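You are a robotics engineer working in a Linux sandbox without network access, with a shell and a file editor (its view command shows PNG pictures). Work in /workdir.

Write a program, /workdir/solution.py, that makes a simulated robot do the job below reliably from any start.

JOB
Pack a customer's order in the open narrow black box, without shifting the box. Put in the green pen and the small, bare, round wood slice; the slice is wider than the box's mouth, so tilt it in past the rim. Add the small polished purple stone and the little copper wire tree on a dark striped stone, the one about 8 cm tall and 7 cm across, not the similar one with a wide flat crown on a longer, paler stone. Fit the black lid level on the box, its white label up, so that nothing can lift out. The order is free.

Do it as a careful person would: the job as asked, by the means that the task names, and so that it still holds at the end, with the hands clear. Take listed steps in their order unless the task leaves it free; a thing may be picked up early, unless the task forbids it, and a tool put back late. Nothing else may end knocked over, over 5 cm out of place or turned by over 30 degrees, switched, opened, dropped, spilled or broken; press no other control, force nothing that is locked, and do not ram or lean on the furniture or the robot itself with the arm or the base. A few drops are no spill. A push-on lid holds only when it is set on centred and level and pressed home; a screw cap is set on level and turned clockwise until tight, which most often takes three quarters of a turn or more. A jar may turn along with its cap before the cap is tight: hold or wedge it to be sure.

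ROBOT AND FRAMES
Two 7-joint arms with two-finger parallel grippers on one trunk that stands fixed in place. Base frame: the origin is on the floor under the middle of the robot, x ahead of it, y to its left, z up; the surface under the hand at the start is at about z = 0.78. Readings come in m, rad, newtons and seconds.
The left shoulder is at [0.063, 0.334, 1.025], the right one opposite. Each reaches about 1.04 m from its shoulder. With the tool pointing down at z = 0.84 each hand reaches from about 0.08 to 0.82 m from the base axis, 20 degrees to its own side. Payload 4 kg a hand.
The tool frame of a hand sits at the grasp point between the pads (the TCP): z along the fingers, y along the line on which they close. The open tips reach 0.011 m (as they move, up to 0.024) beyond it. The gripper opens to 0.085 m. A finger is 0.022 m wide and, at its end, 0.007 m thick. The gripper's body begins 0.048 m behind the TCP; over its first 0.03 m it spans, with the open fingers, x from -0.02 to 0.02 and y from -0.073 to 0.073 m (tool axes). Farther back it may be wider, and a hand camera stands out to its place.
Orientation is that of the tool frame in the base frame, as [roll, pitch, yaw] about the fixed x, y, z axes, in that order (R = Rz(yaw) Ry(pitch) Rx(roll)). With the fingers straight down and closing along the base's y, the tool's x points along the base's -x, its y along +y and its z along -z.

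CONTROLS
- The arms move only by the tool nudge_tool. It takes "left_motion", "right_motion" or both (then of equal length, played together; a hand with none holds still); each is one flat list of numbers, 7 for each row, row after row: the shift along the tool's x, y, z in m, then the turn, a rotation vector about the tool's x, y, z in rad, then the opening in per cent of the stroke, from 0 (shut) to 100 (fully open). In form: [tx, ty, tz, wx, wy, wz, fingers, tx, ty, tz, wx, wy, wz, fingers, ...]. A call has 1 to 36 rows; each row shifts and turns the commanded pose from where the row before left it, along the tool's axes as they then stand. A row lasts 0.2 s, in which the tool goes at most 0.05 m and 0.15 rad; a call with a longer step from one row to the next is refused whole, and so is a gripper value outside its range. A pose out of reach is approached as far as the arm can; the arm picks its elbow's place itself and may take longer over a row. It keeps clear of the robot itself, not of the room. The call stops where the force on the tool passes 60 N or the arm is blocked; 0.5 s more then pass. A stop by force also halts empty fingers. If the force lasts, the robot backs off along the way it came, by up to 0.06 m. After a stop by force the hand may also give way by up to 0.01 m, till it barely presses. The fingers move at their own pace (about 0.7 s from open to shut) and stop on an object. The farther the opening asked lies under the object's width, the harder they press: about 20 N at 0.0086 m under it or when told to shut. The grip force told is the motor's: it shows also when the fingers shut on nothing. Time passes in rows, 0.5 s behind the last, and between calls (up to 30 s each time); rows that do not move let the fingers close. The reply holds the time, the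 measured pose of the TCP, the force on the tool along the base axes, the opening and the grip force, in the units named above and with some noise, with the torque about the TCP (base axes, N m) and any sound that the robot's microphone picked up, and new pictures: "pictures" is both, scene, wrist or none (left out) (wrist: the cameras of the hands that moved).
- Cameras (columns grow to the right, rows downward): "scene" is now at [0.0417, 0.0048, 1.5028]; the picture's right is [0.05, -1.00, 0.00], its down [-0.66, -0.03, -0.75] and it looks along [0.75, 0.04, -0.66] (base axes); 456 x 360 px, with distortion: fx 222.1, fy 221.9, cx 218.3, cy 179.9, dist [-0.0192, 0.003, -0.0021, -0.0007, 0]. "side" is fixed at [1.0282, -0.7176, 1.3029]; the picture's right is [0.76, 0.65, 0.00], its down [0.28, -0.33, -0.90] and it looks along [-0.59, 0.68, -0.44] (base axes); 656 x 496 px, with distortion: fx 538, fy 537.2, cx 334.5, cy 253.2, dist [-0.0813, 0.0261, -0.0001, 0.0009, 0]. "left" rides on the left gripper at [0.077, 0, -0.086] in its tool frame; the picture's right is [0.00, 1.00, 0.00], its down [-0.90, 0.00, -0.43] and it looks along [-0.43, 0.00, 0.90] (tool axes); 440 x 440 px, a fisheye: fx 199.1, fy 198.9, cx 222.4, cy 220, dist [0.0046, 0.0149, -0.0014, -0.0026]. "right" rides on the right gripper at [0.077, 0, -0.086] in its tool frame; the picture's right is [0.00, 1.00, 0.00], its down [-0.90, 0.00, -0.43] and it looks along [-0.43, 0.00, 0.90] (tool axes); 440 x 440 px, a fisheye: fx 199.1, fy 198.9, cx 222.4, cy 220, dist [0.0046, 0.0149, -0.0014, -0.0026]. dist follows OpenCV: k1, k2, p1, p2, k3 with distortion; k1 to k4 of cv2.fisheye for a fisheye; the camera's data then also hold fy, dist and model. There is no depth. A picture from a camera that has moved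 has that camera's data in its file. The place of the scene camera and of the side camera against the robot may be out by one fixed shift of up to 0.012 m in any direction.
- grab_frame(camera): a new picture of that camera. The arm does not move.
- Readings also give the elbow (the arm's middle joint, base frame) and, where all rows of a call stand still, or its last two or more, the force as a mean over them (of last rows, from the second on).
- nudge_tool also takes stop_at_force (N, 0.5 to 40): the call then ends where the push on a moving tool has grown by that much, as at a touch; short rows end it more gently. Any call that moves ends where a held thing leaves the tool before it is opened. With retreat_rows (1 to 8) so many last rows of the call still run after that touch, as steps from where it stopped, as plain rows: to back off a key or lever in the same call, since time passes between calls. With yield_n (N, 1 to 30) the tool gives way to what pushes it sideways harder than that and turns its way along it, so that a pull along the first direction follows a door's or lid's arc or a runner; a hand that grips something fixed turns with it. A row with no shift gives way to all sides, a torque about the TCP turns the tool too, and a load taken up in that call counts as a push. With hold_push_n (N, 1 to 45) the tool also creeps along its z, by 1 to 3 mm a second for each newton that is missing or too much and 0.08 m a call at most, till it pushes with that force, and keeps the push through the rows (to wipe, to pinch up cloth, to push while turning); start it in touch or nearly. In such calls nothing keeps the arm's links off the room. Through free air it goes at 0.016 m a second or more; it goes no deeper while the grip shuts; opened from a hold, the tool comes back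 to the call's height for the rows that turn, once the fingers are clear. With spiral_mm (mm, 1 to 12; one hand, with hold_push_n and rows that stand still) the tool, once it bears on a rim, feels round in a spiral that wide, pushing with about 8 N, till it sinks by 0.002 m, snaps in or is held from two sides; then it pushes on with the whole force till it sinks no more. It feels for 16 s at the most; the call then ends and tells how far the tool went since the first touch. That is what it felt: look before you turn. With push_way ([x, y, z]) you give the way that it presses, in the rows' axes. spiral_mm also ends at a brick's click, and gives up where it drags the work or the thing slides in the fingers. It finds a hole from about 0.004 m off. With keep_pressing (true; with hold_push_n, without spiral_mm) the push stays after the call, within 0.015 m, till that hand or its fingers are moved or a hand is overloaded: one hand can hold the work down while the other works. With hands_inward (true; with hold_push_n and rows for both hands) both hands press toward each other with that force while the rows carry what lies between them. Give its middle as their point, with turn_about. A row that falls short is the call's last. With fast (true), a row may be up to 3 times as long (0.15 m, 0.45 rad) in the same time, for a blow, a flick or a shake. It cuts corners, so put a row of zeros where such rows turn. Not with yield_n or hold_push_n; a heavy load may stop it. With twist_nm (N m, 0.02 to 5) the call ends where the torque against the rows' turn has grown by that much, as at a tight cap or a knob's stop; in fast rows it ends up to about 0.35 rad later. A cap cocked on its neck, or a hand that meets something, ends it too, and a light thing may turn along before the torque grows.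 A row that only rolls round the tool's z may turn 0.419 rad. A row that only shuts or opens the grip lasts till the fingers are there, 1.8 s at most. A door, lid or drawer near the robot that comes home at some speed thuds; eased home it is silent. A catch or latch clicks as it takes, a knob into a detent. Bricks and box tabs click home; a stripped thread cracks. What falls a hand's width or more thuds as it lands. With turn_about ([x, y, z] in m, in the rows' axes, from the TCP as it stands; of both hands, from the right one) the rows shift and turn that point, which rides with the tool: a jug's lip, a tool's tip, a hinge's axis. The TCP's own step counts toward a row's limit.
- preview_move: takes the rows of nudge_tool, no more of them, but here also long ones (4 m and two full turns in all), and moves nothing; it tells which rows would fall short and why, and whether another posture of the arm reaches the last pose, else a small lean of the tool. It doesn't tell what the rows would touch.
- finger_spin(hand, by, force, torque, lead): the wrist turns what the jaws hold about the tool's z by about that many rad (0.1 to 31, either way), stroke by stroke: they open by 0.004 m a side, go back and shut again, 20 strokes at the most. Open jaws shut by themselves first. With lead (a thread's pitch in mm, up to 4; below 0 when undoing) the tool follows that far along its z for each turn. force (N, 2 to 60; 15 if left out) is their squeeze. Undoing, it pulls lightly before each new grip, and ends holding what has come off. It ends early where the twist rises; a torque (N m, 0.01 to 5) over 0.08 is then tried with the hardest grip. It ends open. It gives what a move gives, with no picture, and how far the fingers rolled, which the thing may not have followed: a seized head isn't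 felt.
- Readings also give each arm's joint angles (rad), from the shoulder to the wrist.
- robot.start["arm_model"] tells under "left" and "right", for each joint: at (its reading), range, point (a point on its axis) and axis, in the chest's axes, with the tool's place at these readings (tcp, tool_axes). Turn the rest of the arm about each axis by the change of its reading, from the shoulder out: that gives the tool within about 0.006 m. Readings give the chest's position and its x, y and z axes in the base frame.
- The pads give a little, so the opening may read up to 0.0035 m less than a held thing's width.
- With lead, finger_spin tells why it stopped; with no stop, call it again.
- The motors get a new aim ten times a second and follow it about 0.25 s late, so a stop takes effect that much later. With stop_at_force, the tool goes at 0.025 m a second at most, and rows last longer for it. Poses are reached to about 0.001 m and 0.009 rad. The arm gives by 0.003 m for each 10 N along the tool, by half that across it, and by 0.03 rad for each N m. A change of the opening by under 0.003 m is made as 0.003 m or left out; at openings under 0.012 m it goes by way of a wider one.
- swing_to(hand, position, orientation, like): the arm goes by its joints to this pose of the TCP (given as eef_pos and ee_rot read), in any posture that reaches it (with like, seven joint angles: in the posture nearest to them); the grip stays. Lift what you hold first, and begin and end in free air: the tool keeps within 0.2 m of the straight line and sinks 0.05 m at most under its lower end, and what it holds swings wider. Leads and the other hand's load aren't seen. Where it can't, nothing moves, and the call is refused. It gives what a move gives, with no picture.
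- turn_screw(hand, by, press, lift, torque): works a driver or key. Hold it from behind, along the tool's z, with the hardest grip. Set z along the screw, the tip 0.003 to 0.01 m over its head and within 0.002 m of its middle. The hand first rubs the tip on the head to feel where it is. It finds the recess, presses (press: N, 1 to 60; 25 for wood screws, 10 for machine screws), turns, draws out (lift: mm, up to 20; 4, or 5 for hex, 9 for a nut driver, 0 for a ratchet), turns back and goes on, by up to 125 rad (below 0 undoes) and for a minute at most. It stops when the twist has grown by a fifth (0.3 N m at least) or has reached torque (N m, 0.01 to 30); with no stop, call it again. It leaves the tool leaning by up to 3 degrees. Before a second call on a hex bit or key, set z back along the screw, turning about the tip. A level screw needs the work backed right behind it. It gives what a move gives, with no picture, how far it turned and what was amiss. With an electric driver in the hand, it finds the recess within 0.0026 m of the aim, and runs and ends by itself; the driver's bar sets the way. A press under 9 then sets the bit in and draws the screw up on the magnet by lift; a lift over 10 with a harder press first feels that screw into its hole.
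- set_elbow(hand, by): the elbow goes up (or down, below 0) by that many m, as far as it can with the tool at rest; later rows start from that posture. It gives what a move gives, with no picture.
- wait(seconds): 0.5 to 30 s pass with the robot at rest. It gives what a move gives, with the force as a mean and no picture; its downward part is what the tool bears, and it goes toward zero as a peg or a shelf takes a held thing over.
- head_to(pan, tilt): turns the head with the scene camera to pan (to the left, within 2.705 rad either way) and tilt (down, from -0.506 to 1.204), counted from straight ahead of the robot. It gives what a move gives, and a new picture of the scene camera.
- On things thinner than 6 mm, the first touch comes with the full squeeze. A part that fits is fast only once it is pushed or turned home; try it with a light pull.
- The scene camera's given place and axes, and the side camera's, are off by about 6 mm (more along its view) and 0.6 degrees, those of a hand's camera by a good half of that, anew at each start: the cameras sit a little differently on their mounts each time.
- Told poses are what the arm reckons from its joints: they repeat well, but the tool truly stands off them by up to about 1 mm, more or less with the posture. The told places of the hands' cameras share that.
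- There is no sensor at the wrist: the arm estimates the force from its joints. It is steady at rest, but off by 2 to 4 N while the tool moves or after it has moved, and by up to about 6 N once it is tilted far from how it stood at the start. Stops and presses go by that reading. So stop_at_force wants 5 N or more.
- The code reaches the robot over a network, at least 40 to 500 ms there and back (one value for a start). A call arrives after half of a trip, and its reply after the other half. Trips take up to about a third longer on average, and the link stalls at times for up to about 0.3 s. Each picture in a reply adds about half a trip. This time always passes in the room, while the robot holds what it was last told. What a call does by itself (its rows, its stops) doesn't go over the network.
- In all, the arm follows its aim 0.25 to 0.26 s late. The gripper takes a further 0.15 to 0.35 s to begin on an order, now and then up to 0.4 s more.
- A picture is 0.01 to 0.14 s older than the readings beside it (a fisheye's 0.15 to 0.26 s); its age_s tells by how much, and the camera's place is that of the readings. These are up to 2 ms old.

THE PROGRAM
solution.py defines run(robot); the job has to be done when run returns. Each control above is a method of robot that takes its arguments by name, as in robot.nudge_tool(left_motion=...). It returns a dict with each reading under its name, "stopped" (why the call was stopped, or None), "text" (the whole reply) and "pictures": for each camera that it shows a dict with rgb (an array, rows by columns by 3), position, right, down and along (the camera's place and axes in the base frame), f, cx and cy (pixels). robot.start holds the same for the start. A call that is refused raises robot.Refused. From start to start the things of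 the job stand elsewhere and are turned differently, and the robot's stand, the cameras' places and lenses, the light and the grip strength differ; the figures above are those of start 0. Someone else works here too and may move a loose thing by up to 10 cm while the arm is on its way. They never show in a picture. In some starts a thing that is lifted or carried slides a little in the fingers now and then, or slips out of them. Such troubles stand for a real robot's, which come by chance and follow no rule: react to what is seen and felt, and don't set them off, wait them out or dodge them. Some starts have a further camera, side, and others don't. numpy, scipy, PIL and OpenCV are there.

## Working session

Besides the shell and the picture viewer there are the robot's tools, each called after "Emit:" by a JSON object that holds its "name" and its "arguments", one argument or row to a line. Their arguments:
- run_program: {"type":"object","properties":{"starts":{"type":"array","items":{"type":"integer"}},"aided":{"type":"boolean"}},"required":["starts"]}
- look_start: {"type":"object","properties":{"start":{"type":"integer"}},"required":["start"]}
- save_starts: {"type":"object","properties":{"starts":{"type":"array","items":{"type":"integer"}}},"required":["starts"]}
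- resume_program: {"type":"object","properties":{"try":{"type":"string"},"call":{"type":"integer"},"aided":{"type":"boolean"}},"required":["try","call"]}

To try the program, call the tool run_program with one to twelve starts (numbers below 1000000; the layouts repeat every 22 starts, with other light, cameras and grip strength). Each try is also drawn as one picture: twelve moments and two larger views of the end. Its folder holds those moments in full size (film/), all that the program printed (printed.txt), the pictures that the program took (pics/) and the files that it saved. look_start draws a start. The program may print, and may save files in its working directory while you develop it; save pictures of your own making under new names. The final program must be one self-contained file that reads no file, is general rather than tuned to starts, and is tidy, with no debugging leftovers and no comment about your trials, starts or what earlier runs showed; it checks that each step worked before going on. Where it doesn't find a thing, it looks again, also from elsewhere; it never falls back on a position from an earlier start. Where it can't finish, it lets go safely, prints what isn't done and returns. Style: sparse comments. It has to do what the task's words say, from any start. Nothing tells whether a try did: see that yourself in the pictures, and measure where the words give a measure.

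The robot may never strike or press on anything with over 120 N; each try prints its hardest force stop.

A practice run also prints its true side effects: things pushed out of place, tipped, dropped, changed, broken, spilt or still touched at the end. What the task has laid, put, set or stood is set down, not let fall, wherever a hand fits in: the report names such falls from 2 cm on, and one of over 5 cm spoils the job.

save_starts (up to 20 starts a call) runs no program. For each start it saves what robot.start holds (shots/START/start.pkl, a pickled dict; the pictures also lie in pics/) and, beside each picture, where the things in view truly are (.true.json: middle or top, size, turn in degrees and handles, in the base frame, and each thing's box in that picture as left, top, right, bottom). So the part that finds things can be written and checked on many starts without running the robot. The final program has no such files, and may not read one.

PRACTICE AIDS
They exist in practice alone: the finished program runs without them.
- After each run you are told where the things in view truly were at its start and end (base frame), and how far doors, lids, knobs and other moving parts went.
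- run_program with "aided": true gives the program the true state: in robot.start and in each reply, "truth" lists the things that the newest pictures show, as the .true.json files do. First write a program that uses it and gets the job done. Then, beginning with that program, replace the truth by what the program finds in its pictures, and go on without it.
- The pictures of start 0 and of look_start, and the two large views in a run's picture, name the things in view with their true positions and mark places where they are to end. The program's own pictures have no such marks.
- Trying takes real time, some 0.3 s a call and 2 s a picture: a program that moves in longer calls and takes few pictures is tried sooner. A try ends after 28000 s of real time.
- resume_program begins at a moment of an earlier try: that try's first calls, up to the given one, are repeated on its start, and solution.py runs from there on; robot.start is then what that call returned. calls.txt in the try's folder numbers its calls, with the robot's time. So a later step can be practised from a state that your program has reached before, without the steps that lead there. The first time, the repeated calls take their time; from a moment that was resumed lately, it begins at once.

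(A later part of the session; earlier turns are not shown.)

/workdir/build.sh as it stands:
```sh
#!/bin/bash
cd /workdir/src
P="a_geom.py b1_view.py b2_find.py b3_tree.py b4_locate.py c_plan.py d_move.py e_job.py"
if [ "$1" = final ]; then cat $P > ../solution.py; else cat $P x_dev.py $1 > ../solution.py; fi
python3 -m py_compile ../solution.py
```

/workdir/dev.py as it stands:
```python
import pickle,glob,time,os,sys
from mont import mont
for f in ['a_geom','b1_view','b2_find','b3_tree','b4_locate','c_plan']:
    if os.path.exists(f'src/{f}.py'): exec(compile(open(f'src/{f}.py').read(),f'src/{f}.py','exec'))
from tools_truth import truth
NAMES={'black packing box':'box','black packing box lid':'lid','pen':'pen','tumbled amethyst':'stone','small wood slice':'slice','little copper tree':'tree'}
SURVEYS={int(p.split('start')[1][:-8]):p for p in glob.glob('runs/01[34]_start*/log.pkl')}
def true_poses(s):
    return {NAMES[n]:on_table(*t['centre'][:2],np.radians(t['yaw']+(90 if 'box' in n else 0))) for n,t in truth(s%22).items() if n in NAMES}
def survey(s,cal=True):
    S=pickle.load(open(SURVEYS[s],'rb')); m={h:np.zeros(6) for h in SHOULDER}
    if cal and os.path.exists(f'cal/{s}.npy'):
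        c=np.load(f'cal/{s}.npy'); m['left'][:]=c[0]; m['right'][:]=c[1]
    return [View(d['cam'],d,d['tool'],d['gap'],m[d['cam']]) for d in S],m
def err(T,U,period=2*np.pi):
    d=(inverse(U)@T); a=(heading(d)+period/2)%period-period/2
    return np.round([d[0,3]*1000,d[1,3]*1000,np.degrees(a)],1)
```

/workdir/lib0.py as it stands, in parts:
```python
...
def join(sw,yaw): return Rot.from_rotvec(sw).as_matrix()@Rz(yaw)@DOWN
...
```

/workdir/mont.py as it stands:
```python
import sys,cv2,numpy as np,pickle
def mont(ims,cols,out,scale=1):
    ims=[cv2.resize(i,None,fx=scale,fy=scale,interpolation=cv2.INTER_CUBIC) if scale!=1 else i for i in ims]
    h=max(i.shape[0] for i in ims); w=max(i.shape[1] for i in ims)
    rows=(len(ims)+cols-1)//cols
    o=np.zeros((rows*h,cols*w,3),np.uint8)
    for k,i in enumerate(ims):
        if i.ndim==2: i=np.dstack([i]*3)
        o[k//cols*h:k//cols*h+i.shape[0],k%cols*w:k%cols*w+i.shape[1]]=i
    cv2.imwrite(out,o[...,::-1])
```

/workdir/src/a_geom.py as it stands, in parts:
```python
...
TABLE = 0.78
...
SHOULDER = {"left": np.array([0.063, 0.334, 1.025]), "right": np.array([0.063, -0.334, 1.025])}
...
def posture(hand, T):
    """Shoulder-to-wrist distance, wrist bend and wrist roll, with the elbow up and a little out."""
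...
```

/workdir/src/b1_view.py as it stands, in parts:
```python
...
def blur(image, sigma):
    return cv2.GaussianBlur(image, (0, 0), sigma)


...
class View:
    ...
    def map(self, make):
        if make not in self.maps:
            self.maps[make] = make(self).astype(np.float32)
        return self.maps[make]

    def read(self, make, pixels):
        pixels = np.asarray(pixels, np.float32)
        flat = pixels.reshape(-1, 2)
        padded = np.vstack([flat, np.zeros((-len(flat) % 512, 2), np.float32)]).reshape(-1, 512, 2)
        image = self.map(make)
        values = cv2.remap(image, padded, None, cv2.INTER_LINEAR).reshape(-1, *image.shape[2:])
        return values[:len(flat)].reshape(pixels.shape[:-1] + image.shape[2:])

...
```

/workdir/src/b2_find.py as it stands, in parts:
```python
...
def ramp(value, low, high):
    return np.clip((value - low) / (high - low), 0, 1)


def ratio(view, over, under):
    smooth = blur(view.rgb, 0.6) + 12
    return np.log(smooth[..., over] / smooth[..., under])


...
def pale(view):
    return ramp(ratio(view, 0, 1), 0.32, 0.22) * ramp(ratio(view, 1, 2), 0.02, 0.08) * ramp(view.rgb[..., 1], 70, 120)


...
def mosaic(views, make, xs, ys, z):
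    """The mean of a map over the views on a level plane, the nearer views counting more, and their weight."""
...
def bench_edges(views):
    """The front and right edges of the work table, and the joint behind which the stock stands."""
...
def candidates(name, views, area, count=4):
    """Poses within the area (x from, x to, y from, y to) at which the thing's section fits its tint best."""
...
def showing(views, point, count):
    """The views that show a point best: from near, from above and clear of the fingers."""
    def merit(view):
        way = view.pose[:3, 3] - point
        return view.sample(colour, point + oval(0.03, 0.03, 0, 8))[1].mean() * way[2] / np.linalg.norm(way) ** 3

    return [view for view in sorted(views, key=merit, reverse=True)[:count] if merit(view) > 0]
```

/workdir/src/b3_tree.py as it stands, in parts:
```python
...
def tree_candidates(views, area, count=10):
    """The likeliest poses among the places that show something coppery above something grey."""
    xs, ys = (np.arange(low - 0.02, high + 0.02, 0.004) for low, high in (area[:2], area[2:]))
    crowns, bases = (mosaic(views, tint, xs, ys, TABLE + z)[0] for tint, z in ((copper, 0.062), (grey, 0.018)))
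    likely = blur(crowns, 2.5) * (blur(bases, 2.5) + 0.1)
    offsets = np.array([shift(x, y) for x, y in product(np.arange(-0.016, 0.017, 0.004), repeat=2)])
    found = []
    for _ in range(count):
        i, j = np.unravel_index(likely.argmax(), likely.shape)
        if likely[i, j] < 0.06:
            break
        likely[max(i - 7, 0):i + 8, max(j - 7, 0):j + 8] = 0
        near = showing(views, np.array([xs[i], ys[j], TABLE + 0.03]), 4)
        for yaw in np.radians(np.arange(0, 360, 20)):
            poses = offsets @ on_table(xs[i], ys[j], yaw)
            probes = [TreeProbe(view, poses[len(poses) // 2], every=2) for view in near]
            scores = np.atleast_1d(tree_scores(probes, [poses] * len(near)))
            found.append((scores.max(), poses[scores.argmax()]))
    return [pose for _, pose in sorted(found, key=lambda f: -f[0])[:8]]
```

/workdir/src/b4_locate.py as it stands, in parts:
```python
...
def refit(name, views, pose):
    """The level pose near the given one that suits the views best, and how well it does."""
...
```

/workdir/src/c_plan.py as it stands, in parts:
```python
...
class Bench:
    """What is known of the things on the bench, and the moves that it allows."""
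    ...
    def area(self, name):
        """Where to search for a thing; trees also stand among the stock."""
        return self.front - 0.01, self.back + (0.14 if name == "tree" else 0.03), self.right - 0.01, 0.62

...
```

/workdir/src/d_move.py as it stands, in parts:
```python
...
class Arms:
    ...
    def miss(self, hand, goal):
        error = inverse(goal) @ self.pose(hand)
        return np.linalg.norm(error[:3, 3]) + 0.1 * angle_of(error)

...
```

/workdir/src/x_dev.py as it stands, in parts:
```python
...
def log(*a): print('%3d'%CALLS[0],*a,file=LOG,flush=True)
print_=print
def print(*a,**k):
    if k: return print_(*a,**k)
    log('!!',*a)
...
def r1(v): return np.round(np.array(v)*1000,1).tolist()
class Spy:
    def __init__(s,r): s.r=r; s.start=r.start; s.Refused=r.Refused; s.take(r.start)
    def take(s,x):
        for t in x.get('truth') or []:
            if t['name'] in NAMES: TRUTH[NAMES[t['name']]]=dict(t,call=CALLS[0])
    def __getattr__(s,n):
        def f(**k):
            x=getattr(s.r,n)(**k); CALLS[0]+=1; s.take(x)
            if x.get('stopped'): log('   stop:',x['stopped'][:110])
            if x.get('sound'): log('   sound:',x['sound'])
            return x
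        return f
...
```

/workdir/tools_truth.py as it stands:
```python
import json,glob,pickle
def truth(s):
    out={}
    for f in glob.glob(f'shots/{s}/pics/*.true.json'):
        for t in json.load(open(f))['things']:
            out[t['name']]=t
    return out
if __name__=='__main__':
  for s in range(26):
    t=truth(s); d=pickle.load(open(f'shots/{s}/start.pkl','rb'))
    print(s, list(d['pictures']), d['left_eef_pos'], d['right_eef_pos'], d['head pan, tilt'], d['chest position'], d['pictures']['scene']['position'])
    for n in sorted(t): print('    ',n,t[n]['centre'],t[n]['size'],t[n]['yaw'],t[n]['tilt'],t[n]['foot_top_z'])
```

View /workdir/v/a.png

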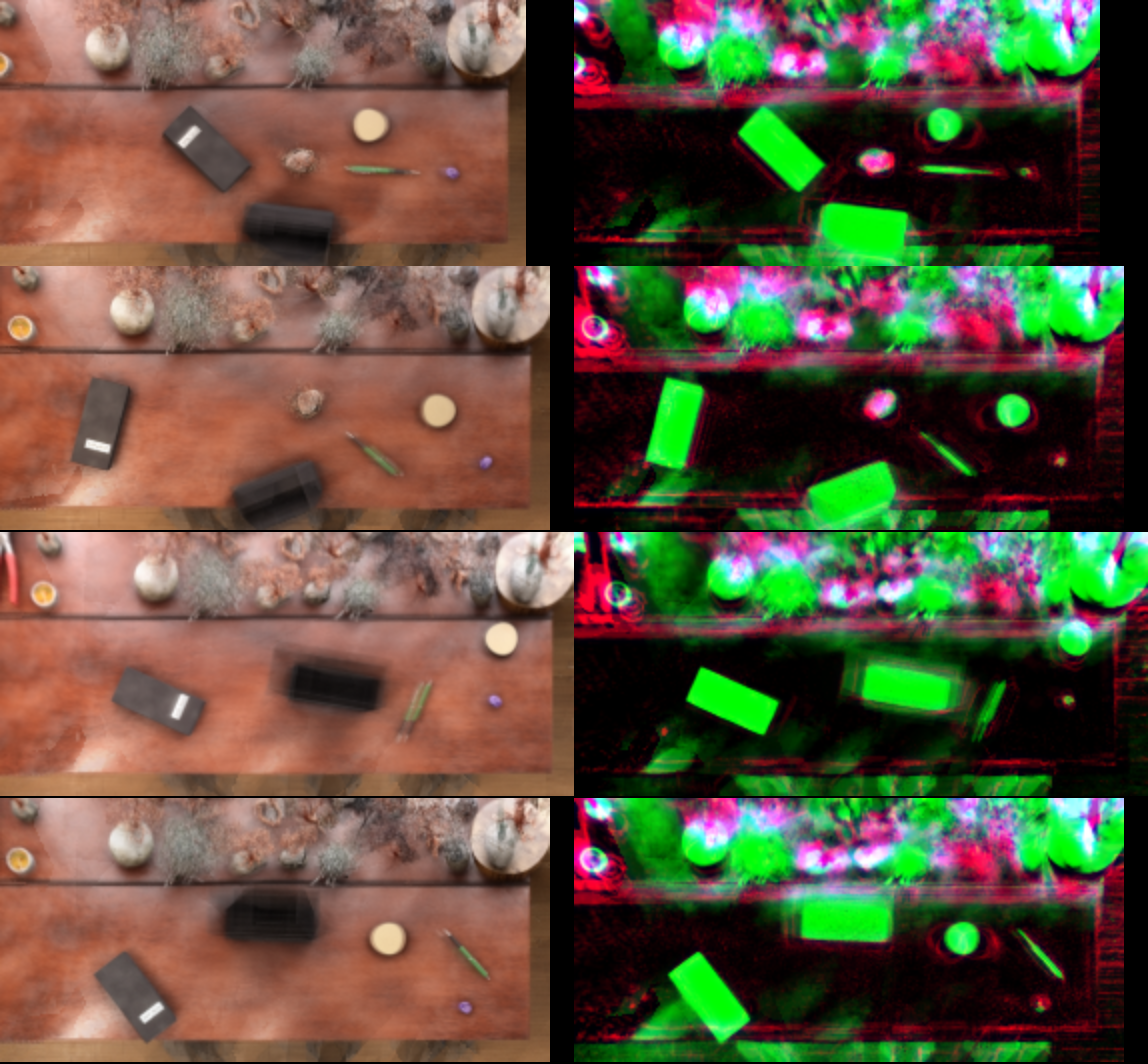

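```bash
cd /workdir && python3 - <<'E'
import re
p='src/b3_tree.py'; s=open(p).read()
s=s.replace("""    likely = blur(crowns, 2.5) * (blur(bases, 2.5) + 0.1)
""","""    likely = blur(crowns, 2.5) * (blur(bases, 2.5) + 0.1) * np.interp(xs[-1] - xs, [0, 0.15], [0.2, 1])[:, None]
""")
open(p,'w').write(s)
E
cat > t19.py <<'E'
from dev import *
import sys
for s in map(int,sys.argv[1:]):
    V,m=survey(s); b=Bench(*bench_edges(V)); T=true_poses(s)
    out=[]
    for n in ('pen','slice','tree'):
        g=tree_candidates(V,b.area(n)) if n=='tree' else candidates(n,V,b.area(n))
        fs=sorted((refit(n,V,x) for x in g),key=lambda f:-f[1])
        right=[q for p,q in fs if np.linalg.norm((p-T[n])[:2,3])<0.005 and (n not in('pen','tree') or abs(err(p,T[n])[2])<10)]
        wrong=[(q,err(p,T[n]).tolist(),np.round(p[:2,3],2).tolist()) for p,q in fs if q not in right]
        w=max(wrong,default=(0,0,0))
        out.append('%s %.2f/%.2f %s %s'%(n,max(right,default=0),*w))
    print(s,' | '.join(out),flush=True)
E
(python3 t19.py 0 1 2 3 4 5 > /tmp/a.txt 2>&1 & python3 t19.py 6 7 8 9 10 11 > /tmp/b.txt 2>&1; wait); cat /tmp/a.txt /tmp/b.txt
```

```text
0 pen 0.86/0.51 [16.6, -1.2, 1.0] [0.5, -0.18] | slice 0.93/0.70 [-246.8, 893.7, 21.0] [0.76, 0.55] | tree 0.75/0.63 [-10.5, -1.7, -72.6] [0.76, 0.01]
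1 pen 0.85/0.47 [-42.1, 0.4, -179.6] [0.53, -0.09] | slice 0.84/0.68 [-60.2, -741.4, -175.0] [0.75, 0.6] | tree 0.84/0.53 [118.0, 299.1, -78.7] [0.78, 0.36]
2 pen 0.85/0.72 [-44.2, 0.6, -179.6] [0.4, -0.05] | slice 0.85/0.67 [-574.2, 272.9, 75.0] [0.75, 0.6] | tree 0.77/0.59 [-4.8, 2.0, -117.4] [0.67, 0.1]
3 pen 0.85/0.51 [-40.3, 2.1, -179.5] [0.5, -0.01] | slice 0.95/0.36 [203.3, 465.3, 12.0] [0.81, 0.2] | tree 0.71/0.65 [-8.6, -0.5, -70.5] [0.81, 0.1]
4 pen 0.82/0.45 [-41.8, 2.5, -179.4] [0.54, -0.08] | slice 0.95/0.35 [-232.9, 217.5, 70.0] [0.76, 0.19] | tree 0.80/0.54 [-422.2, 132.8, -172.8] [0.77, 0.42]
5 pen 0.83/0.50 [14.3, -3.0, 0.2] [0.6, -0.24] | slice 0.89/0.37 [-128.5, -354.5, -138.0] [0.81, 0.2] | tree 0.69/0.65 [-10.2, -1.6, -73.7] [0.81, 0.11]
6 pen 0.79/0.44 [25.6, -1.1, 0.4] [0.5, -0.15] | slice 0.96/0.70 [-420.5, -853.3, 161.0] [0.75, 0.55] | tree 0.77/0.51 [230.1, -139.4, -45.0] [0.75, 0.1]
7 pen 0.84/0.48 [-43.0, 1.7, -179.4] [0.47, 0.12] | slice 0.92/0.68 [756.3, -501.7, -102.0] [0.76, 0.6] | tree 0.73/0.64 [-8.8, -1.7, -72.9] [0.76, 0.05]
8 pen 0.74/0.46 [-41.4, 0.3, -179.6] [0.58, -0.21] | slice 0.94/0.39 [51.5, -373.2, -26.0] [0.77, -0.36] | tree 0.72/0.62 [-7.2, -0.1, -73.7] [0.76, 0.1]
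9 pen 0.71/0.46 [-42.7, 1.8, -179.8] [0.47, -0.14] | slice 0.79/0.66 [-19.6, -858.2, -170.0] [0.76, 0.6] | tree 0.81/0.55 [223.9, -318.0, -38.5] [0.77, 0.38]
10 pen 0.85/0.49 [13.1, -0.1, 0.6] [0.58, -0.29] | slice 0.96/0.74 [-157.1, 743.1, 24.0] [0.76, 0.6] | tree 0.75/0.70 [-0.5, 1.1, -15.6] [0.76, 0.05]
11 pen 0.85/0.53 [-41.1, 1.1, -179.4] [0.59, -0.24] | slice 0.96/0.37 [6.4, 552.1, 17.0] [0.76, 0.2] | tree 0.73/0.63 [-9.0, -2.6, -72.0] [0.76, 0.1]
```

```bash
cd /workdir && cat > t21.py <<'E'
from dev import *
for s in sorted(SURVEYS):
    V,m=survey(s); b=Bench(*bench_edges(V)); T=true_poses(s)
    p=T['slice'][:2,3]; g=lambda v: ratio(v,1,2)
    o=[np.round(mosaic([v],g,np.arange(-.02,.02,.002)+p[0],np.arange(-.02,.02,.002)+p[1],TABLE+.014)[0].mean(),2) for v in showing(V,np.append(p,TABLE),6)]
    c=(0.757,0.55) if s in(0,6) else (0.757,0.6)
    print(s,np.array(o), np.round(mosaic(V,g,np.arange(-.02,.02,.002)+c[0],np.arange(-.02,.02,.002)+c[1],TABLE+.014)[0].max(),2))
E
python3 t21.py
```

```text
0 [0.2  0.14 0.11 0.11 0.14 0.25] 0.87
1 [0.19 0.19 0.22 0.29 0.29 0.29] 0.96
2 [0.17 0.14 0.23 0.21 0.25 0.16] 0.93
3 [0.19 0.21 0.21 0.18 0.17 0.16] 0.3
4 [0.18 0.16 0.26 0.25 0.2  0.26] 0.29
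5 [0.24 0.17 0.25 0.23 0.22 0.15] 0.25
6 [0.19 0.14 0.23 0.18 0.16 0.25] 1.0
7 [0.22 0.25 0.1  0.21 0.26 0.13] 0.96
8 [0.25 0.28 0.29 0.28 0.27 0.29] 0.28
9 [0.21 0.23 0.26 0.26 0.22 0.23] 0.93
10 [0.2  0.19 0.21 0.26 0.25 0.25] 0.83
11 [0.18 0.22 0.19 0.24 0.19 0.24] 0.25
```

```bash
cd /workdir && python3 - <<'E'
p='src/b2_find.py'; s=open(p).read()
s=s.replace("""    return ramp(ratio(view, 0, 1), 0.32, 0.22) * ramp(ratio(view, 1, 2), 0.02, 0.08) * ramp(view.rgb[..., 1], 70, 120)
""","""    cream = np.interp(ratio(view, 1, 2), [0.0, 0.06, 0.45, 0.6], [0, 1, 1, 0])
    return cream * ramp(ratio(view, 0, 1), 0.32, 0.22) * ramp(view.rgb[..., 1], 70, 120)
""")
open(p,'w').write(s)
E
./build.sh; ls runs | tail -3
```

```text
014_start7
014_start8
014_start9
```

Emit:
{"name": "run_program", "arguments": {
  "starts": [4,0],
  "aided": true
}}

```text
start 4: the program ran to its end; ended at 504 s after 285 calls; force stops 0; side effects: box black lid is still touched; picture: runs/015_start4/film.png
truly, at the start (base frame, m): pen middle [0.537, -0.123, 0.785], turned -94.0 degrees; black packing box middle [0.428, 0.058, 0.828], turned -7.0 degrees; small wood slice middle [0.632, -0.1, 0.787], turned -70.0 degrees; little copper tree middle [0.554, 0.038, 0.82], turned -102.0 degrees; tumbled amethyst middle [0.533, -0.262, 0.787], turned 50.0 degrees; black packing box lid middle [0.58, 0.227, 0.794], turned 136.0 degrees
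truly, at the end (base frame, m): pen middle [0.431, 0.061, 0.79], turned -101.0 degrees; black packing box middle [0.426, 0.058, 0.828], turned -8.0 degrees; small wood slice middle [0.431, 0.089, 0.809], turned -93.0 degrees; little copper tree middle [0.416, 0.03, 0.832], turned 71.0 degrees; tumbled amethyst middle [0.419, 0.094, 0.791], turned -42.0 degrees; black packing box lid middle [0.342, 0.069, 0.921], turned 172.0 degrees; small bead plant middle [0.742, 0.014, 0.815], turned -90.0 degrees
CRASH

start 0: the program ran to its end; ended at 555 s after 228 calls; force stops 0; side effects: none; picture: runs/015_start0/film.png
truly, at the start (base frame, m): pen middle [0.515, -0.192, 0.785], turned 157.0 degrees; black packing box middle [0.562, -0.025, 0.828], turned -9.0 degrees; small wood slice middle [0.666, -0.368, 0.787], turned -21.0 degrees; little copper tree middle [0.761, -0.004, 0.82], turned -90.0 degrees; tumbled amethyst middle [0.537, -0.356, 0.787], turned 48.0 degrees; black packing box lid middle [0.537, 0.321, 0.794], turned -24.0 degrees
truly, at the end (base frame, m): pen middle [0.522, -0.157, 0.784], turned 168.0 degrees; black packing box middle [0.562, -0.025, 0.828], turned -9.0 degrees; small wood slice middle [0.382, 0.132, 0.787], turned -42.0 degrees; little copper tree middle [0.761, -0.004, 0.82], turned -90.0 degrees; tumbled amethyst middle [0.557, -0.069, 0.791], turned -14.0 degrees; black packing box lid middle [0.537, 0.321, 0.794], turned -24.0 degrees; flat copper tree middle [0.758, 0.089, 0.821], turned -90.0 degrees; trailing bead plant middle [0.753, 0.203, 0.837], turned -90.0 degrees; small bead plant middle [0.742, -0.086, 0.815], turned -90.0 degrees; mixed chip tree middle [0.86, 0.183, 0.843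], turned -90.0 degrees; lime bead wisteria middle [0.862, 0.056, 0.85], turned -90.0 degrees; lacy copper tree middle [0.801, 0.311, 0.846], turned -90.0 degrees; bronze bead tree middle [0.848, -0.037, 0.82], turned -90.0 degrees; garnet chip tree middle [0.762, -0.191, 0.821], turned -90.0 degrees; black chip tree middle [0.826, -0.137, 0.838], turned -90.0 degrees
CRASH
```

```bash
cd /workdir && cat runs/015_start4/log.txt; echo; cat runs/015_start0/log.txt
```

```text
 29 survey [ 0.38   0.718 -0.382] {'box': [0.429, 0.057], 'lid': [0.581, 0.227], 'pen': [0.538, -0.123], 'stone': [0.534, -0.263], 'slice': [0.632, -0.1], 'tree': [0.555, 0.037]}
 29 PICK pen right cost 1.5 direct end 1 [ 0.538 -0.123] lean 26 w 0.01
 31   see pen True true off [-0.4, -0.8, 0.0] -0.4° tilt 0/0
 34   see pen True true off [0.1, -1.2, 0.0] 0.4° tilt 0/0
 36    stop: stopped in row 4 (right hand): the force on the tool changed by as much as was asked; the commanded pose now l
 36   table -0.0
 38   grasp True 0.0089 18.1
 40   inhand q 0.72 gap 0.0089 change [-0.4, -0.2, 1.3] 1.7° true off [1.2, -1.5, 2.2] -0.0° tilt 0/2
 42   inhand q 0.87 gap 0.0089 change [-0.4, -0.1, 1.6] 2.1° true off [2.0, -0.4, 2.6] 0.2° tilt 26/30
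 42   see box True true off [-0.3, -0.3, -0.5] 0.2° tilt 0/0
 43   release pen bottom -2.6 gap 0.0089
 46   in ['pen'] pen [5, -5] t0 z[0.784, 0.794] | box [0, 0] t0 z[0.78, 0.877]
 46 PICK stone right cost 0.4 direct end 1 [ 0.534 -0.263] lean 0 w 0.022
 48   see stone True true off [0.6, 1.5, 0.0] -3.4° tilt 0/0
 51   see stone True true off [0.4, 0.9, 0.0] 0.2° tilt 0/0
 53    stop: stopped in row 5 (right hand): the force on the tool changed by as much as was asked; the commanded pose now l
 53   table -0.1
 55   grasp True 0.0221 17.0
 59   see box True true off [0.7, 0.6, -0.5] 0.5° tilt 0/0
 60    stop: stopped in row 28 (right hand): the force on the tool changed by as much as was asked; the commanded pose now 
 60   release stone bottom 13.6 gap 0.0221
 63   in ['pen', 'stone'] pen [5, -4] t0 z[0.784, 0.794] | box [1, 1] t0 z[0.78, 0.877] | stone [35, 5] t40 z[0.781, 0.81]
 63 PICK slice left cost 0.0 direct end 1 [ 0.632 -0.1  ] lean 50 w 0.068
 66   see slice True true off [0.2, 0.4, 0.0] -70.0° tilt 0/0
 69   see slice True true off [0.4, 0.6, 0.0] -70.0° tilt 0/0
 72   grasp True 0.0677 17.3
 74   inhand q 0.76 gap 0.0677 change [1.7, -0.6, -0.5] 13.0° true off [0.4, 0.3, -1.5] -78.5° tilt 0/10
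 76   inhand q 0.59 gap 0.0677 change [1.4, -0.3, -3.1] 5.5° true off [1.1, 0.2, -4.7] 81.6° tilt 55/47
 76   see box True true off [0.5, 0.8, -0.5] 0.4° tilt 0/0
 77    stop: stopped in row 29 (left hand): the force on the tool changed by as much as was asked; the commanded pose now l
 77   release slice bottom 12.3 gap 0.0677
 80   in ['pen', 'stone'] pen [4, -2] t36 z[0.782, 0.797] | box [0, 2] t0 z[0.78, 0.877] | slice [31, 2] t38 z[0.779, 0.84] | stone [36, 14] t0 z[0.784, 0.798]
109 survey [ 0.38   0.718 -0.382] {'box': [0.427, 0.058], 'lid': [0.581, 0.227], 'tree': [0.555, 0.037]}
138 survey [ 0.38   0.718 -0.382] {'box': [0.427, 0.058], 'lid': [0.581, 0.227], 'tree': [0.555, 0.037]}
167 survey [ 0.38   0.718 -0.382] {'box': [0.427, 0.058], 'lid': [0.581, 0.227], 'tree': [0.555, 0.037]}
196 survey [ 0.38   0.718 -0.382] {'box': [0.427, 0.058], 'lid': [0.581, 0.227], 'tree': [0.555, 0.037]}
225 survey [ 0.38   0.718 -0.382] {'box': [0.427, 0.058], 'lid': [0.581, 0.226], 'tree': [0.555, 0.037]}
254 survey [ 0.38   0.718 -0.382] {'box': [0.427, 0.058], 'lid': [0.581, 0.227], 'tree': [0.555, 0.037]}
254 PICK tree left cost 0.0 direct end 1 [0.555 0.037] lean 0 w 0.065
256   see tree True true off [-0.8, -0.8, 0.5] -0.9° tilt 0/0
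259   see tree True true off [-1.2, -0.8, 0.5] -1.3° tilt 0/0
262   grasp True 0.0653 18.6
264   inhand q 0.91 gap 0.0653 change [-0.2, 0.3, 1.2] 0.2° true off [-0.5, -0.7, 0.8] -1.3° tilt 0/0
266   inhand q 0.84 gap 0.0653 change [-0.8, -0.0, -0.6] 1.2° true off [-0.5, 0.7, -0.2] -0.4° tilt 0/0
266   see box True true off [0.1, -1.0, -0.5] -0.1° tilt 0/0
267    stop: stopped in row 29 (left hand): the force on the tool changed by as much as was asked; the commanded pose now l
267   release tree bottom 13.7 gap 0.0653
270   in ['pen', 'stone', 'tree'] pen [4, -5] t36 z[0.781, 0.799] | box [0, 0] t0 z[0.78, 0.877] | slice [31, -1] t38 z[0.779, 0.84] | tree [-29, 6] t9 z[0.786, 0.878] | stone [35, 12] t0 z[0.784, 0.798]
270 PICK lid left cost 0.0 direct end 1 [0.581 0.227] lean 0 w 0.075
272   see lid True true off [-0.2, 0.7, 0.0] 0.3° tilt 0/0
275   see lid True true off [0.2, 0.6, 0.0] 0.3° tilt 0/0
279   grasp True 0.0737 14.9
281   inhand q 0.85 gap 0.0737 change [0.8, -0.0, 2.4] 0.6° true off [0.2, 0.3, 1.5] 0.5° tilt 0/0
285   see box False true off [-0.1, -0.0, -0.5] -0.1° tilt 0/0
285 !! lid: the box is not where it was
285 Traceback (most recent call last):
  File "solution.py", line 1258, in run
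    self.advance(name)
    ~~~~~~~~~~~~^^^^^^
  File "solution.py", line 1222, in advance
    (self.put_on if name == "lid" else self.put_in)(direct)
    ~~~~~~~~~~~~~~~~~~~~~~~~~~~~~~~~~~~~~~~~~~~~~~~^^^^^^^^
  File "solution.py", line 1307, in new
    x=old(self,*a,**k)
  File "solution.py", line 1196, in put_on
    self.confirm("box", views)
    ~~~~~~~~~~~~^^^^^^^^^^^^^^
  File "solution.py", line 1062, in confirm
    raise Trouble(f"the {name} is not where it was")
<run_path>.Trouble: the box is not where it was

During handling of the above exception, another exception occurred:

Traceback (most recent call last):
  File "solution.py", line 1341, in run
    try: _run(Spy(robot))
         ~~~~^^^^^^^^^^^^
  File "solution.py", line 1269, in run
    job.run()
    ~~~~~~~^^
  File "solution.py", line 1261, in run
    self.recover()
    ~~~~~~~~~~~~^^
  File "solution.py", line 1232, in recover
    spots = self.bench.free_spots(name)[:120] + [self.bench.things[name]]
            ~~~~~~~~~~~~~~~~~~~~~^^^^^^
  File "solution.py", line 885, in free_spots
    spots.append((abs(y - self.things["box"][1, 3] / 2) - 6 * min(room, 0.07), pose))
                          ~~~~~~~~~~~^^^^^^^
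KeyError: 'box'


 29 survey [ 0.382  0.718 -0.478] {'box': [0.562, -0.024], 'lid': [0.538, 0.321], 'pen': [0.517, -0.19], 'stone': [0.539, -0.356], 'slice': [0.667, -0.367], 'tree': [0.763, -0.003]}
 29 PICK pen left cost 0.2 direct end -1 [ 0.517 -0.19 ] lean 26 w 0.01
 31   see pen True true off [0.6, -0.5, 0.0] -1.6° tilt 0/0
 34   see pen True true off [1.1, -0.8, 0.0] -1.1° tilt 0/0
 36    stop: stopped in row 5 (left hand): the force on the tool changed by as much as was asked; the commanded pose now li
 36   table -0.2
 39   grasp False 0.0089 3.7
 39 !! pen: the fingers missed the pen
 41 PICK pen left cost 0.2 direct end -1 [ 0.516 -0.193] lean 26 w 0.01
 43   see pen True true off [0.8, -0.2, 0.0] -0.3° tilt 0/0
 46   see pen True true off [1.5, -0.9, 0.0] -0.7° tilt 0/0
 48    stop: stopped in row 4 (left hand): the force on the tool changed by as much as was asked; the commanded pose now li
 48   table -0.2
 51   grasp False 0.0089 5.7
 51 !! pen: the fingers missed the pen
 53 PICK pen left cost 0.2 direct end -1 [ 0.516 -0.193] lean 26 w 0.01
 55   see pen True true off [0.1, 0.0, 0.0] -1.0° tilt 0/0
 58   see pen True true off [1.8, -1.0, 0.0] -1.1° tilt 0/0
 60    stop: stopped in row 5 (left hand): the force on the tool changed by as much as was asked; the commanded pose now li
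 60   table -0.5
 63   grasp False 0.0089 4.0
 63 !! pen: the fingers missed the pen
 65 PICK pen left cost 0.2 direct end -1 [ 0.516 -0.194] lean 26 w 0.01
 67   see pen True true off [0.8, -0.1, 0.0] -2.1° tilt 0/0
 70   see pen True true off [1.7, -1.1, 0.0] -1.2° tilt 0/0
 72    stop: stopped in row 6 (left hand): the force on the tool changed by as much as was asked; the commanded pose now li
 72   table -0.3
 75   grasp False 0.0089 5.2
 75 !! pen: the fingers missed the pen
 77 PICK pen left cost 0.2 direct end -1 [ 0.516 -0.194] lean 26 w 0.01
 79   see pen True true off [0.4, 0.1, 0.0] -1.4° tilt 0/0
 82   see pen True true off [1.6, -0.9, 0.0] -0.4° tilt 0/0
 84    stop: stopped in row 5 (left hand): the force on the tool changed by as much as was asked; the commanded pose now li
 84   table -0.3
 87   grasp False 0.0089 4.8
 87 !! pen: the fingers missed the pen
 89 PICK pen left cost 0.2 direct end -1 [ 0.516 -0.193] lean 26 w 0.01
 91   see pen True true off [0.7, 0.5, 0.0] -1.7° tilt 0/0
 94   see pen True true off [1.3, -0.1, 0.0] -0.9° tilt 0/0
 96    stop: stopped in row 5 (left hand): the force on the tool changed by as much as was asked; the commanded pose now li
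 96   table -0.5
 99   grasp False 0.0089 5.6
 99 !! pen: the fingers missed the pen
101 PICK pen left cost 0.2 direct end -1 [ 0.516 -0.194] lean 26 w 0.01
103   see pen True true off [0.3, -0.3, 0.0] -0.0° tilt 0/0
106   see pen True true off [1.5, -0.8, 0.0] -0.2° tilt 0/0
108    stop: stopped in row 4 (left hand): the force on the tool changed by as much as was asked; the commanded pose now li
108   table -0.4
111   grasp False 0.0089 3.0
111 !! pen: the fingers missed the pen
113 PICK stone right cost 0.0 direct end -1 [ 0.539 -0.356] lean 0 w 0.022
116   see stone True true off [-1.0, 1.0, 0.0] -2.4° tilt 0/0
119   see stone True true off [-0.9, 0.5, 0.0] 4.8° tilt 0/0
121    stop: stopped in row 4 (right hand): the force on the tool changed by as much as was asked; the commanded pose now l
121   table 0.3
124   grasp True 0.0221 18.7
127    stop: stopped in row 10 (right hand): the held thing left the tool; the commanded pose is now the measured one
127 !! stone: stopped in row 10 (right hand): the held thing left the tool; the commanded pose is now the measured one
127   release stone bottom 124.1 gap 0.0113
158 survey [ 0.382  0.718 -0.478] {'box': [0.562, -0.024], 'lid': [0.537, 0.321], 'pen': [0.524, -0.156], 'stone': [0.501, -0.221], 'slice': [0.666, -0.367], 'tree': [0.764, -0.002]}
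158 PICK stone right cost 0.0 direct end -1 [ 0.501 -0.221] lean 0 w 0.022
160   see stone True true off [-2.3, -0.4, 0.0] -4.3° tilt 0/0
163   see stone True true off [-2.6, -0.0, 0.0] -0.9° tilt 0/0
165    stop: stopped in row 5 (right hand): the force on the tool changed by as much as was asked; the commanded pose now l
165   table 0.1
168   grasp True 0.0216 18.9
172   see box True true off [-1.6, 0.6, -0.5] 0.0° tilt 0/0
173   release stone bottom 5.6 gap 0.0216
176   in ['stone'] box [-2, 1] t0 z[0.78, 0.877] | stone [-46, -1] t0 z[0.784, 0.798]
176 PICK slice right cost 0.7 direct end -1 [ 0.666 -0.367] lean 44 w 0.068
179   see slice True true off [-0.5, 0.5, 0.0] -21.0° tilt 0/0
182   see slice True true off [-0.0, 0.8, 0.0] -21.0° tilt 0/0
185   grasp True 0.0677 18.5
187   inhand q 0.72 gap 0.0677 change [4.2, 1.2, -2.5] 0.8° true off [-0.7, 2.1, -5.3] -20.7° tilt 0/1
190 !! slice: a pose was out of reach
194    stop: stopped in row 29 (right hand): the force on the tool changed by as much as was asked; the commanded pose now 
194   release slice bottom 5.3 gap 0.0677
196 PICK slice left cost 0.1 direct end -1 [0.461 0.14 ] lean 50 w 0.068
199   see slice True true off [1.6, -0.1, 0.0] -21.0° tilt 0/0
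202   see slice True true off [1.8, -0.3, 0.0] -21.0° tilt 0/0
205   grasp True 0.0679 18.7
207   inhand q 0.66 gap 0.0679 change [1.4, 2.1, 0.3] 2.4° true off [2.2, -0.8, -1.4] -21.0° tilt 0/3
209 !! slice: a pose was out of reach
212    stop: stopped in row 28 (left hand): the force on the tool changed by as much as was asked; the commanded pose now l
212   release slice bottom 1.3 gap 0.0679
214 PICK slice left cost 0.0 direct end -1 [0.433 0.099] lean 50 w 0.068
216   see slice True true off [1.9, 0.4, 0.0] -21.0° tilt 0/0
219   see slice True true off [2.3, 0.7, 0.0] -21.0° tilt 0/0
222   grasp True 0.0677 18.4
224   inhand q 0.67 gap 0.0677 change [0.2, 2.8, -0.1] 0.1° true off [2.1, 0.2, -0.7] -20.7° tilt 0/0
226 !! slice: a pose was out of reach
228    stop: stopped in row 24 (left hand): the held thing left the tool; the commanded pose is now the measured one
228 Traceback (most recent call last):
  File "solution.py", line 1258, in run
    self.advance(name)
    ~~~~~~~~~~~~^^^^^^
  File "solution.py", line 1222, in advance
    (self.put_on if name == "lid" else self.put_in)(direct)
    ~~~~~~~~~~~~~~~~~~~~~~~~~~~~~~~~~~~~~~~~~~~~~~~^^^^^^^^
  File "solution.py", line 1307, in new
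    x=old(self,*a,**k)
  File "solution.py", line 1163, in put_in
    self.travel(way()[0])
    ~~~~~~~~~~~^^^^^^^^^^
  File "solution.py", line 1100, in travel
    self.arms.go({self.hand: poses}, step=0.045)
    ~~~~~~~~~~~~^^^^^^^^^^^^^^^^^^^^^^^^^^^^^^^^
  File "solution.py", line 978, in go
    raise Trouble("a pose was out of reach")
<run_path>.Trouble: a pose was out of reach

During handling of the above exception, another exception occurred:

Traceback (most recent call last):
  File "solution.py", line 1341, in run
    try: _run(Spy(robot))
         ~~~~^^^^^^^^^^^^
  File "solution.py", line 1269, in run
    job.run()
    ~~~~~~~^^
  File "solution.py", line 1261, in run
    self.recover()
    ~~~~~~~~~~~~^^
  File "solution.py", line 1234, in recover
    self.set_down(min(spots, key=lambda spot: self.bench.grip_cost(self.hand, name, spot, grip)), grip.opening)
    ~~~~~~~~~~~~~^^^^^^^^^^^^^^^^^^^^^^^^^^^^^^^^^^^^^^^^^^^^^^^^^^^^^^^^^^^^^^^^^^^^^^^^^^^^^^^^^^^^^^^^^^^^^^
  File "solution.py", line 1143, in set_down
    self.travel(goal)
    ~~~~~~~~~~~^^^^^^
  File "solution.py", line 1100, in travel
    self.arms.go({self.hand: poses}, step=0.045)
    ~~~~~~~~~~~~^^^^^^^^^^^^^^^^^^^^^^^^^^^^^^^^
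  File "solution.py", line 974, in go
    raise Trouble(self.state["stopped"])
<run_path>.Trouble: stopped in row 24 (left hand): the held thing left the tool; the commanded pose is now the measured one
```

View /workdir/runs/015_start4/film.png

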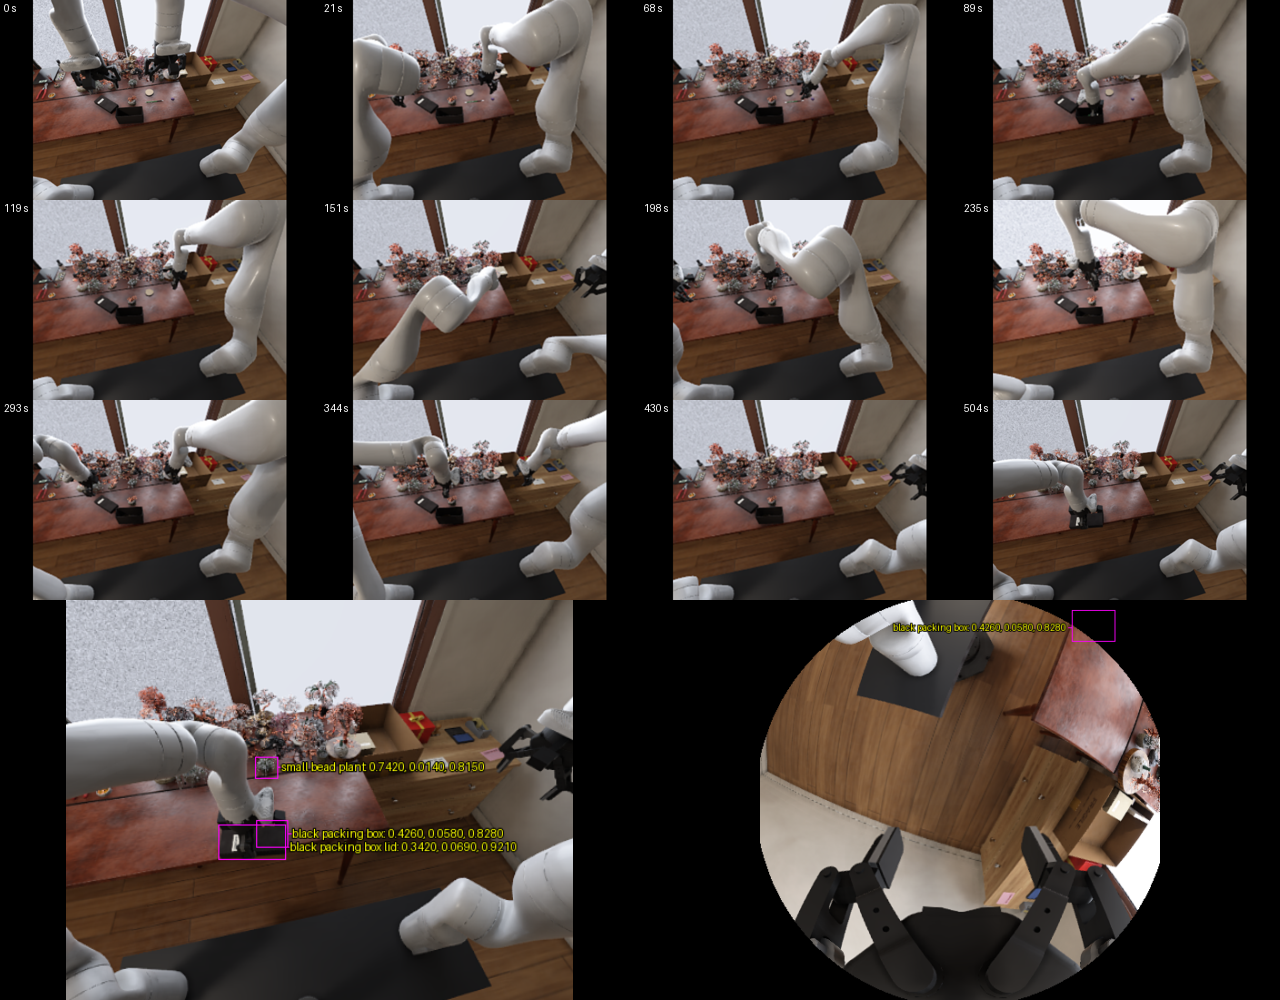

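```bash
cd /workdir && ls runs/015_start0 | head -20; sed -n '34,42p;120,130p;184,196p' runs/015_start0/calls.txt | cut -c1-420
```

```text
calls.txt
film
film.png
log.pkl
log.txt
pics
printed.txt
solution.py
34 74.1 s grab_frame
35 76.9 s nudge_tool
36 78.6 s nudge_tool
37 79.9 s nudge_tool
38 81.8 s nudge_tool
39 88.1 s nudge_tool
40 90.0 s nudge_tool
41 93.0 s nudge_tool
42 95.1 s nudge_tool
120 292.5 s nudge_tool
121 294.1 s nudge_tool
122 295.4 s nudge_tool
123 301.6 s nudge_tool
124 303.5 s nudge_tool
125 306.6 s nudge_tool
126 306.8 s grab_frame
127 309.4 s nudge_tool
128 311.0 s nudge_tool
129 312.5 s nudge_tool
130 316.2 s nudge_tool
184 427.1 s nudge_tool
185 429.8 s nudge_tool
186 432.9 s nudge_tool
187 433.1 s grab_frame
188 441.6 s nudge_tool
189 443.1 s nudge_tool
190 443.9 s nudge_tool
191 445.5 s nudge_tool
192 453.4 s nudge_tool
193 455.1 s nudge_tool
194 461.5 s nudge_tool
195 463.4 s nudge_tool
196 466.5 s nudge_tool
```

View /workdir/runs/015_start0/film.png

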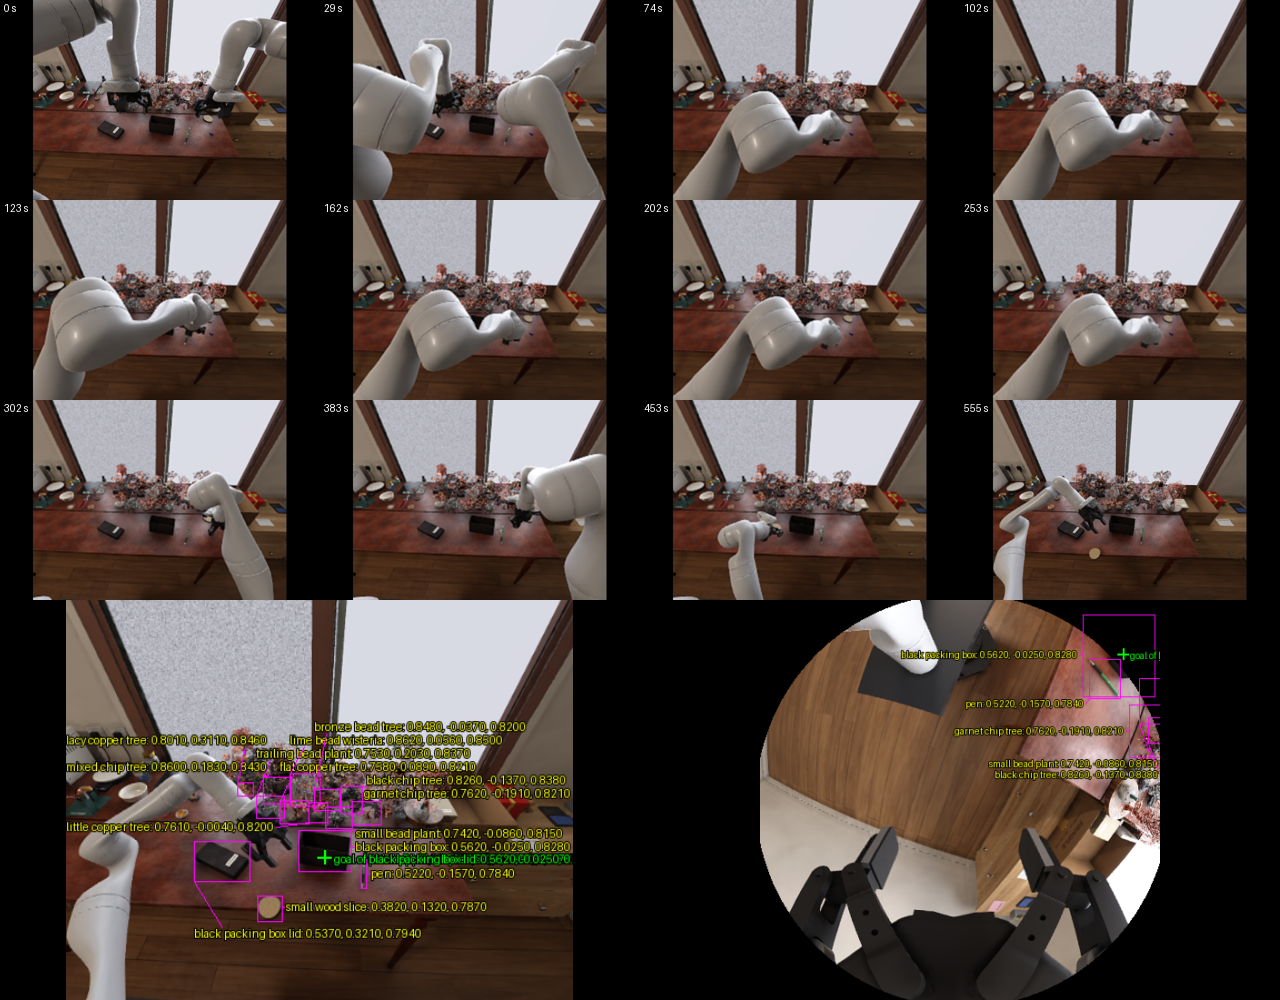

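```bash
cd /workdir && python3 - <<'E'
p='src/x_dev.py'; s=open(p).read()
s=s.replace("""            if x.get('stopped'):""","""            trace(n,k,x)
            if x.get('stopped'):""")
s=s.replace("class Spy:","""TR=open('trace.txt','w')
def trace(n,k,x):
    o=['%3d %s t%.1f'%(CALLS[0],n[:5],x.get('time',0) or 0)]
    for h in SHOULDER:
        m=k.get(h+'_motion')
        if m: o.append('%s rows %d f%.1f pos %s gap %.4f grip %.1f F %s q %s'%(h[0],len(m)//7,m[-1]*0.852,x[h+'_eef_pos'],x[h+'_finger_gap'],x[h+'_gripper_force'],x[h+'_wrist_force'],np.round(x[h+'_joint angles'],2).tolist()))
    o+=[l for l in x['text'].splitlines() if l.strip() and not any(l.startswith(w) for w in ('left_','right_','time','chest','head','truth'))and n!='grab_frame']
    print_(' '.join(o)[:700],file=TR,flush=True)
class Spy:""")
s+="""
_go=Arms.go
def go(a,goals,**k):
    try: _go(a,goals,**k)
    except Trouble as t:
        if 'reach' in str(t):
            for h,g in goals.items(): log('   REACH',h,'goal',np.round(g[-1][:3,3],3),'z',np.round(g[-1][:3,2],2),'x',np.round(g[-1][:3,0],2),'posture',np.round(posture(h,g[-1]),2),'miss %.3f'%a.miss(h,g[-1]),np.round(a.state[h+'_joint angles'],2))
        raise
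Arms.go=go
"""
open(p,'w').write(s)
E
./build.sh
```

```text
(no output)
```

Emit:
{"name": "run_program", "arguments": {
  "starts": [0],
  "aided": true
}}

```text
start 0: the program ran to its end; ended at 382 s after 150 calls; force stops 0; side effects: slice spare is still touched; picture: runs/016_start0/film.png
truly, at the start (base frame, m): pen middle [0.515, -0.192, 0.785], turned 157.0 degrees; black packing box middle [0.562, -0.025, 0.828], turned -9.0 degrees; small wood slice middle [0.666, -0.368, 0.787], turned -21.0 degrees; little copper tree middle [0.761, -0.004, 0.82], turned -90.0 degrees; tumbled amethyst middle [0.537, -0.356, 0.787], turned 48.0 degrees; black packing box lid middle [0.537, 0.321, 0.794], turned -24.0 degrees
truly, at the end (base frame, m): pen middle [0.515, -0.192, 0.785], turned 155.0 degrees; black packing box middle [0.562, -0.025, 0.828], turned -9.0 degrees; small wood slice middle [0.493, 0.069, 0.924], turned 19.0 degrees; little copper tree middle [0.761, -0.004, 0.82], turned -90.0 degrees; tumbled amethyst middle [0.555, -0.069, 0.791], turned 174.0 degrees; black packing box lid middle [0.537, 0.321, 0.794], turned -24.0 degrees; flat copper tree middle [0.758, 0.089, 0.821], turned -90.0 degrees; trailing bead plant middle [0.753, 0.203, 0.837], turned -90.0 degrees; small bead plant middle [0.742, -0.086, 0.815], turned -90.0 degrees; lime bead wisteria middle [0.862, 0.056, 0.85], turned -90.0 degrees; bronze bead tree middle [0.848, -0.037, 0.82], turned -90.0 degrees; mixed chip tree middle [0.86, 0.183, 0.843], turned -90.0 degrees; garnet chip tree middle [0.762, -0.191, 0.821], turned -90.0 degrees; lacy copper tree middle [0.801, 0.311, 0.846], turned -90.0 degrees; black chip tree middle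 [0.826, -0.137, 0.838], turned -90.0 degrees; olive pebble tree middle [0.889, 0.284, 0.85], turned -90.0 degrees
CRASH
```

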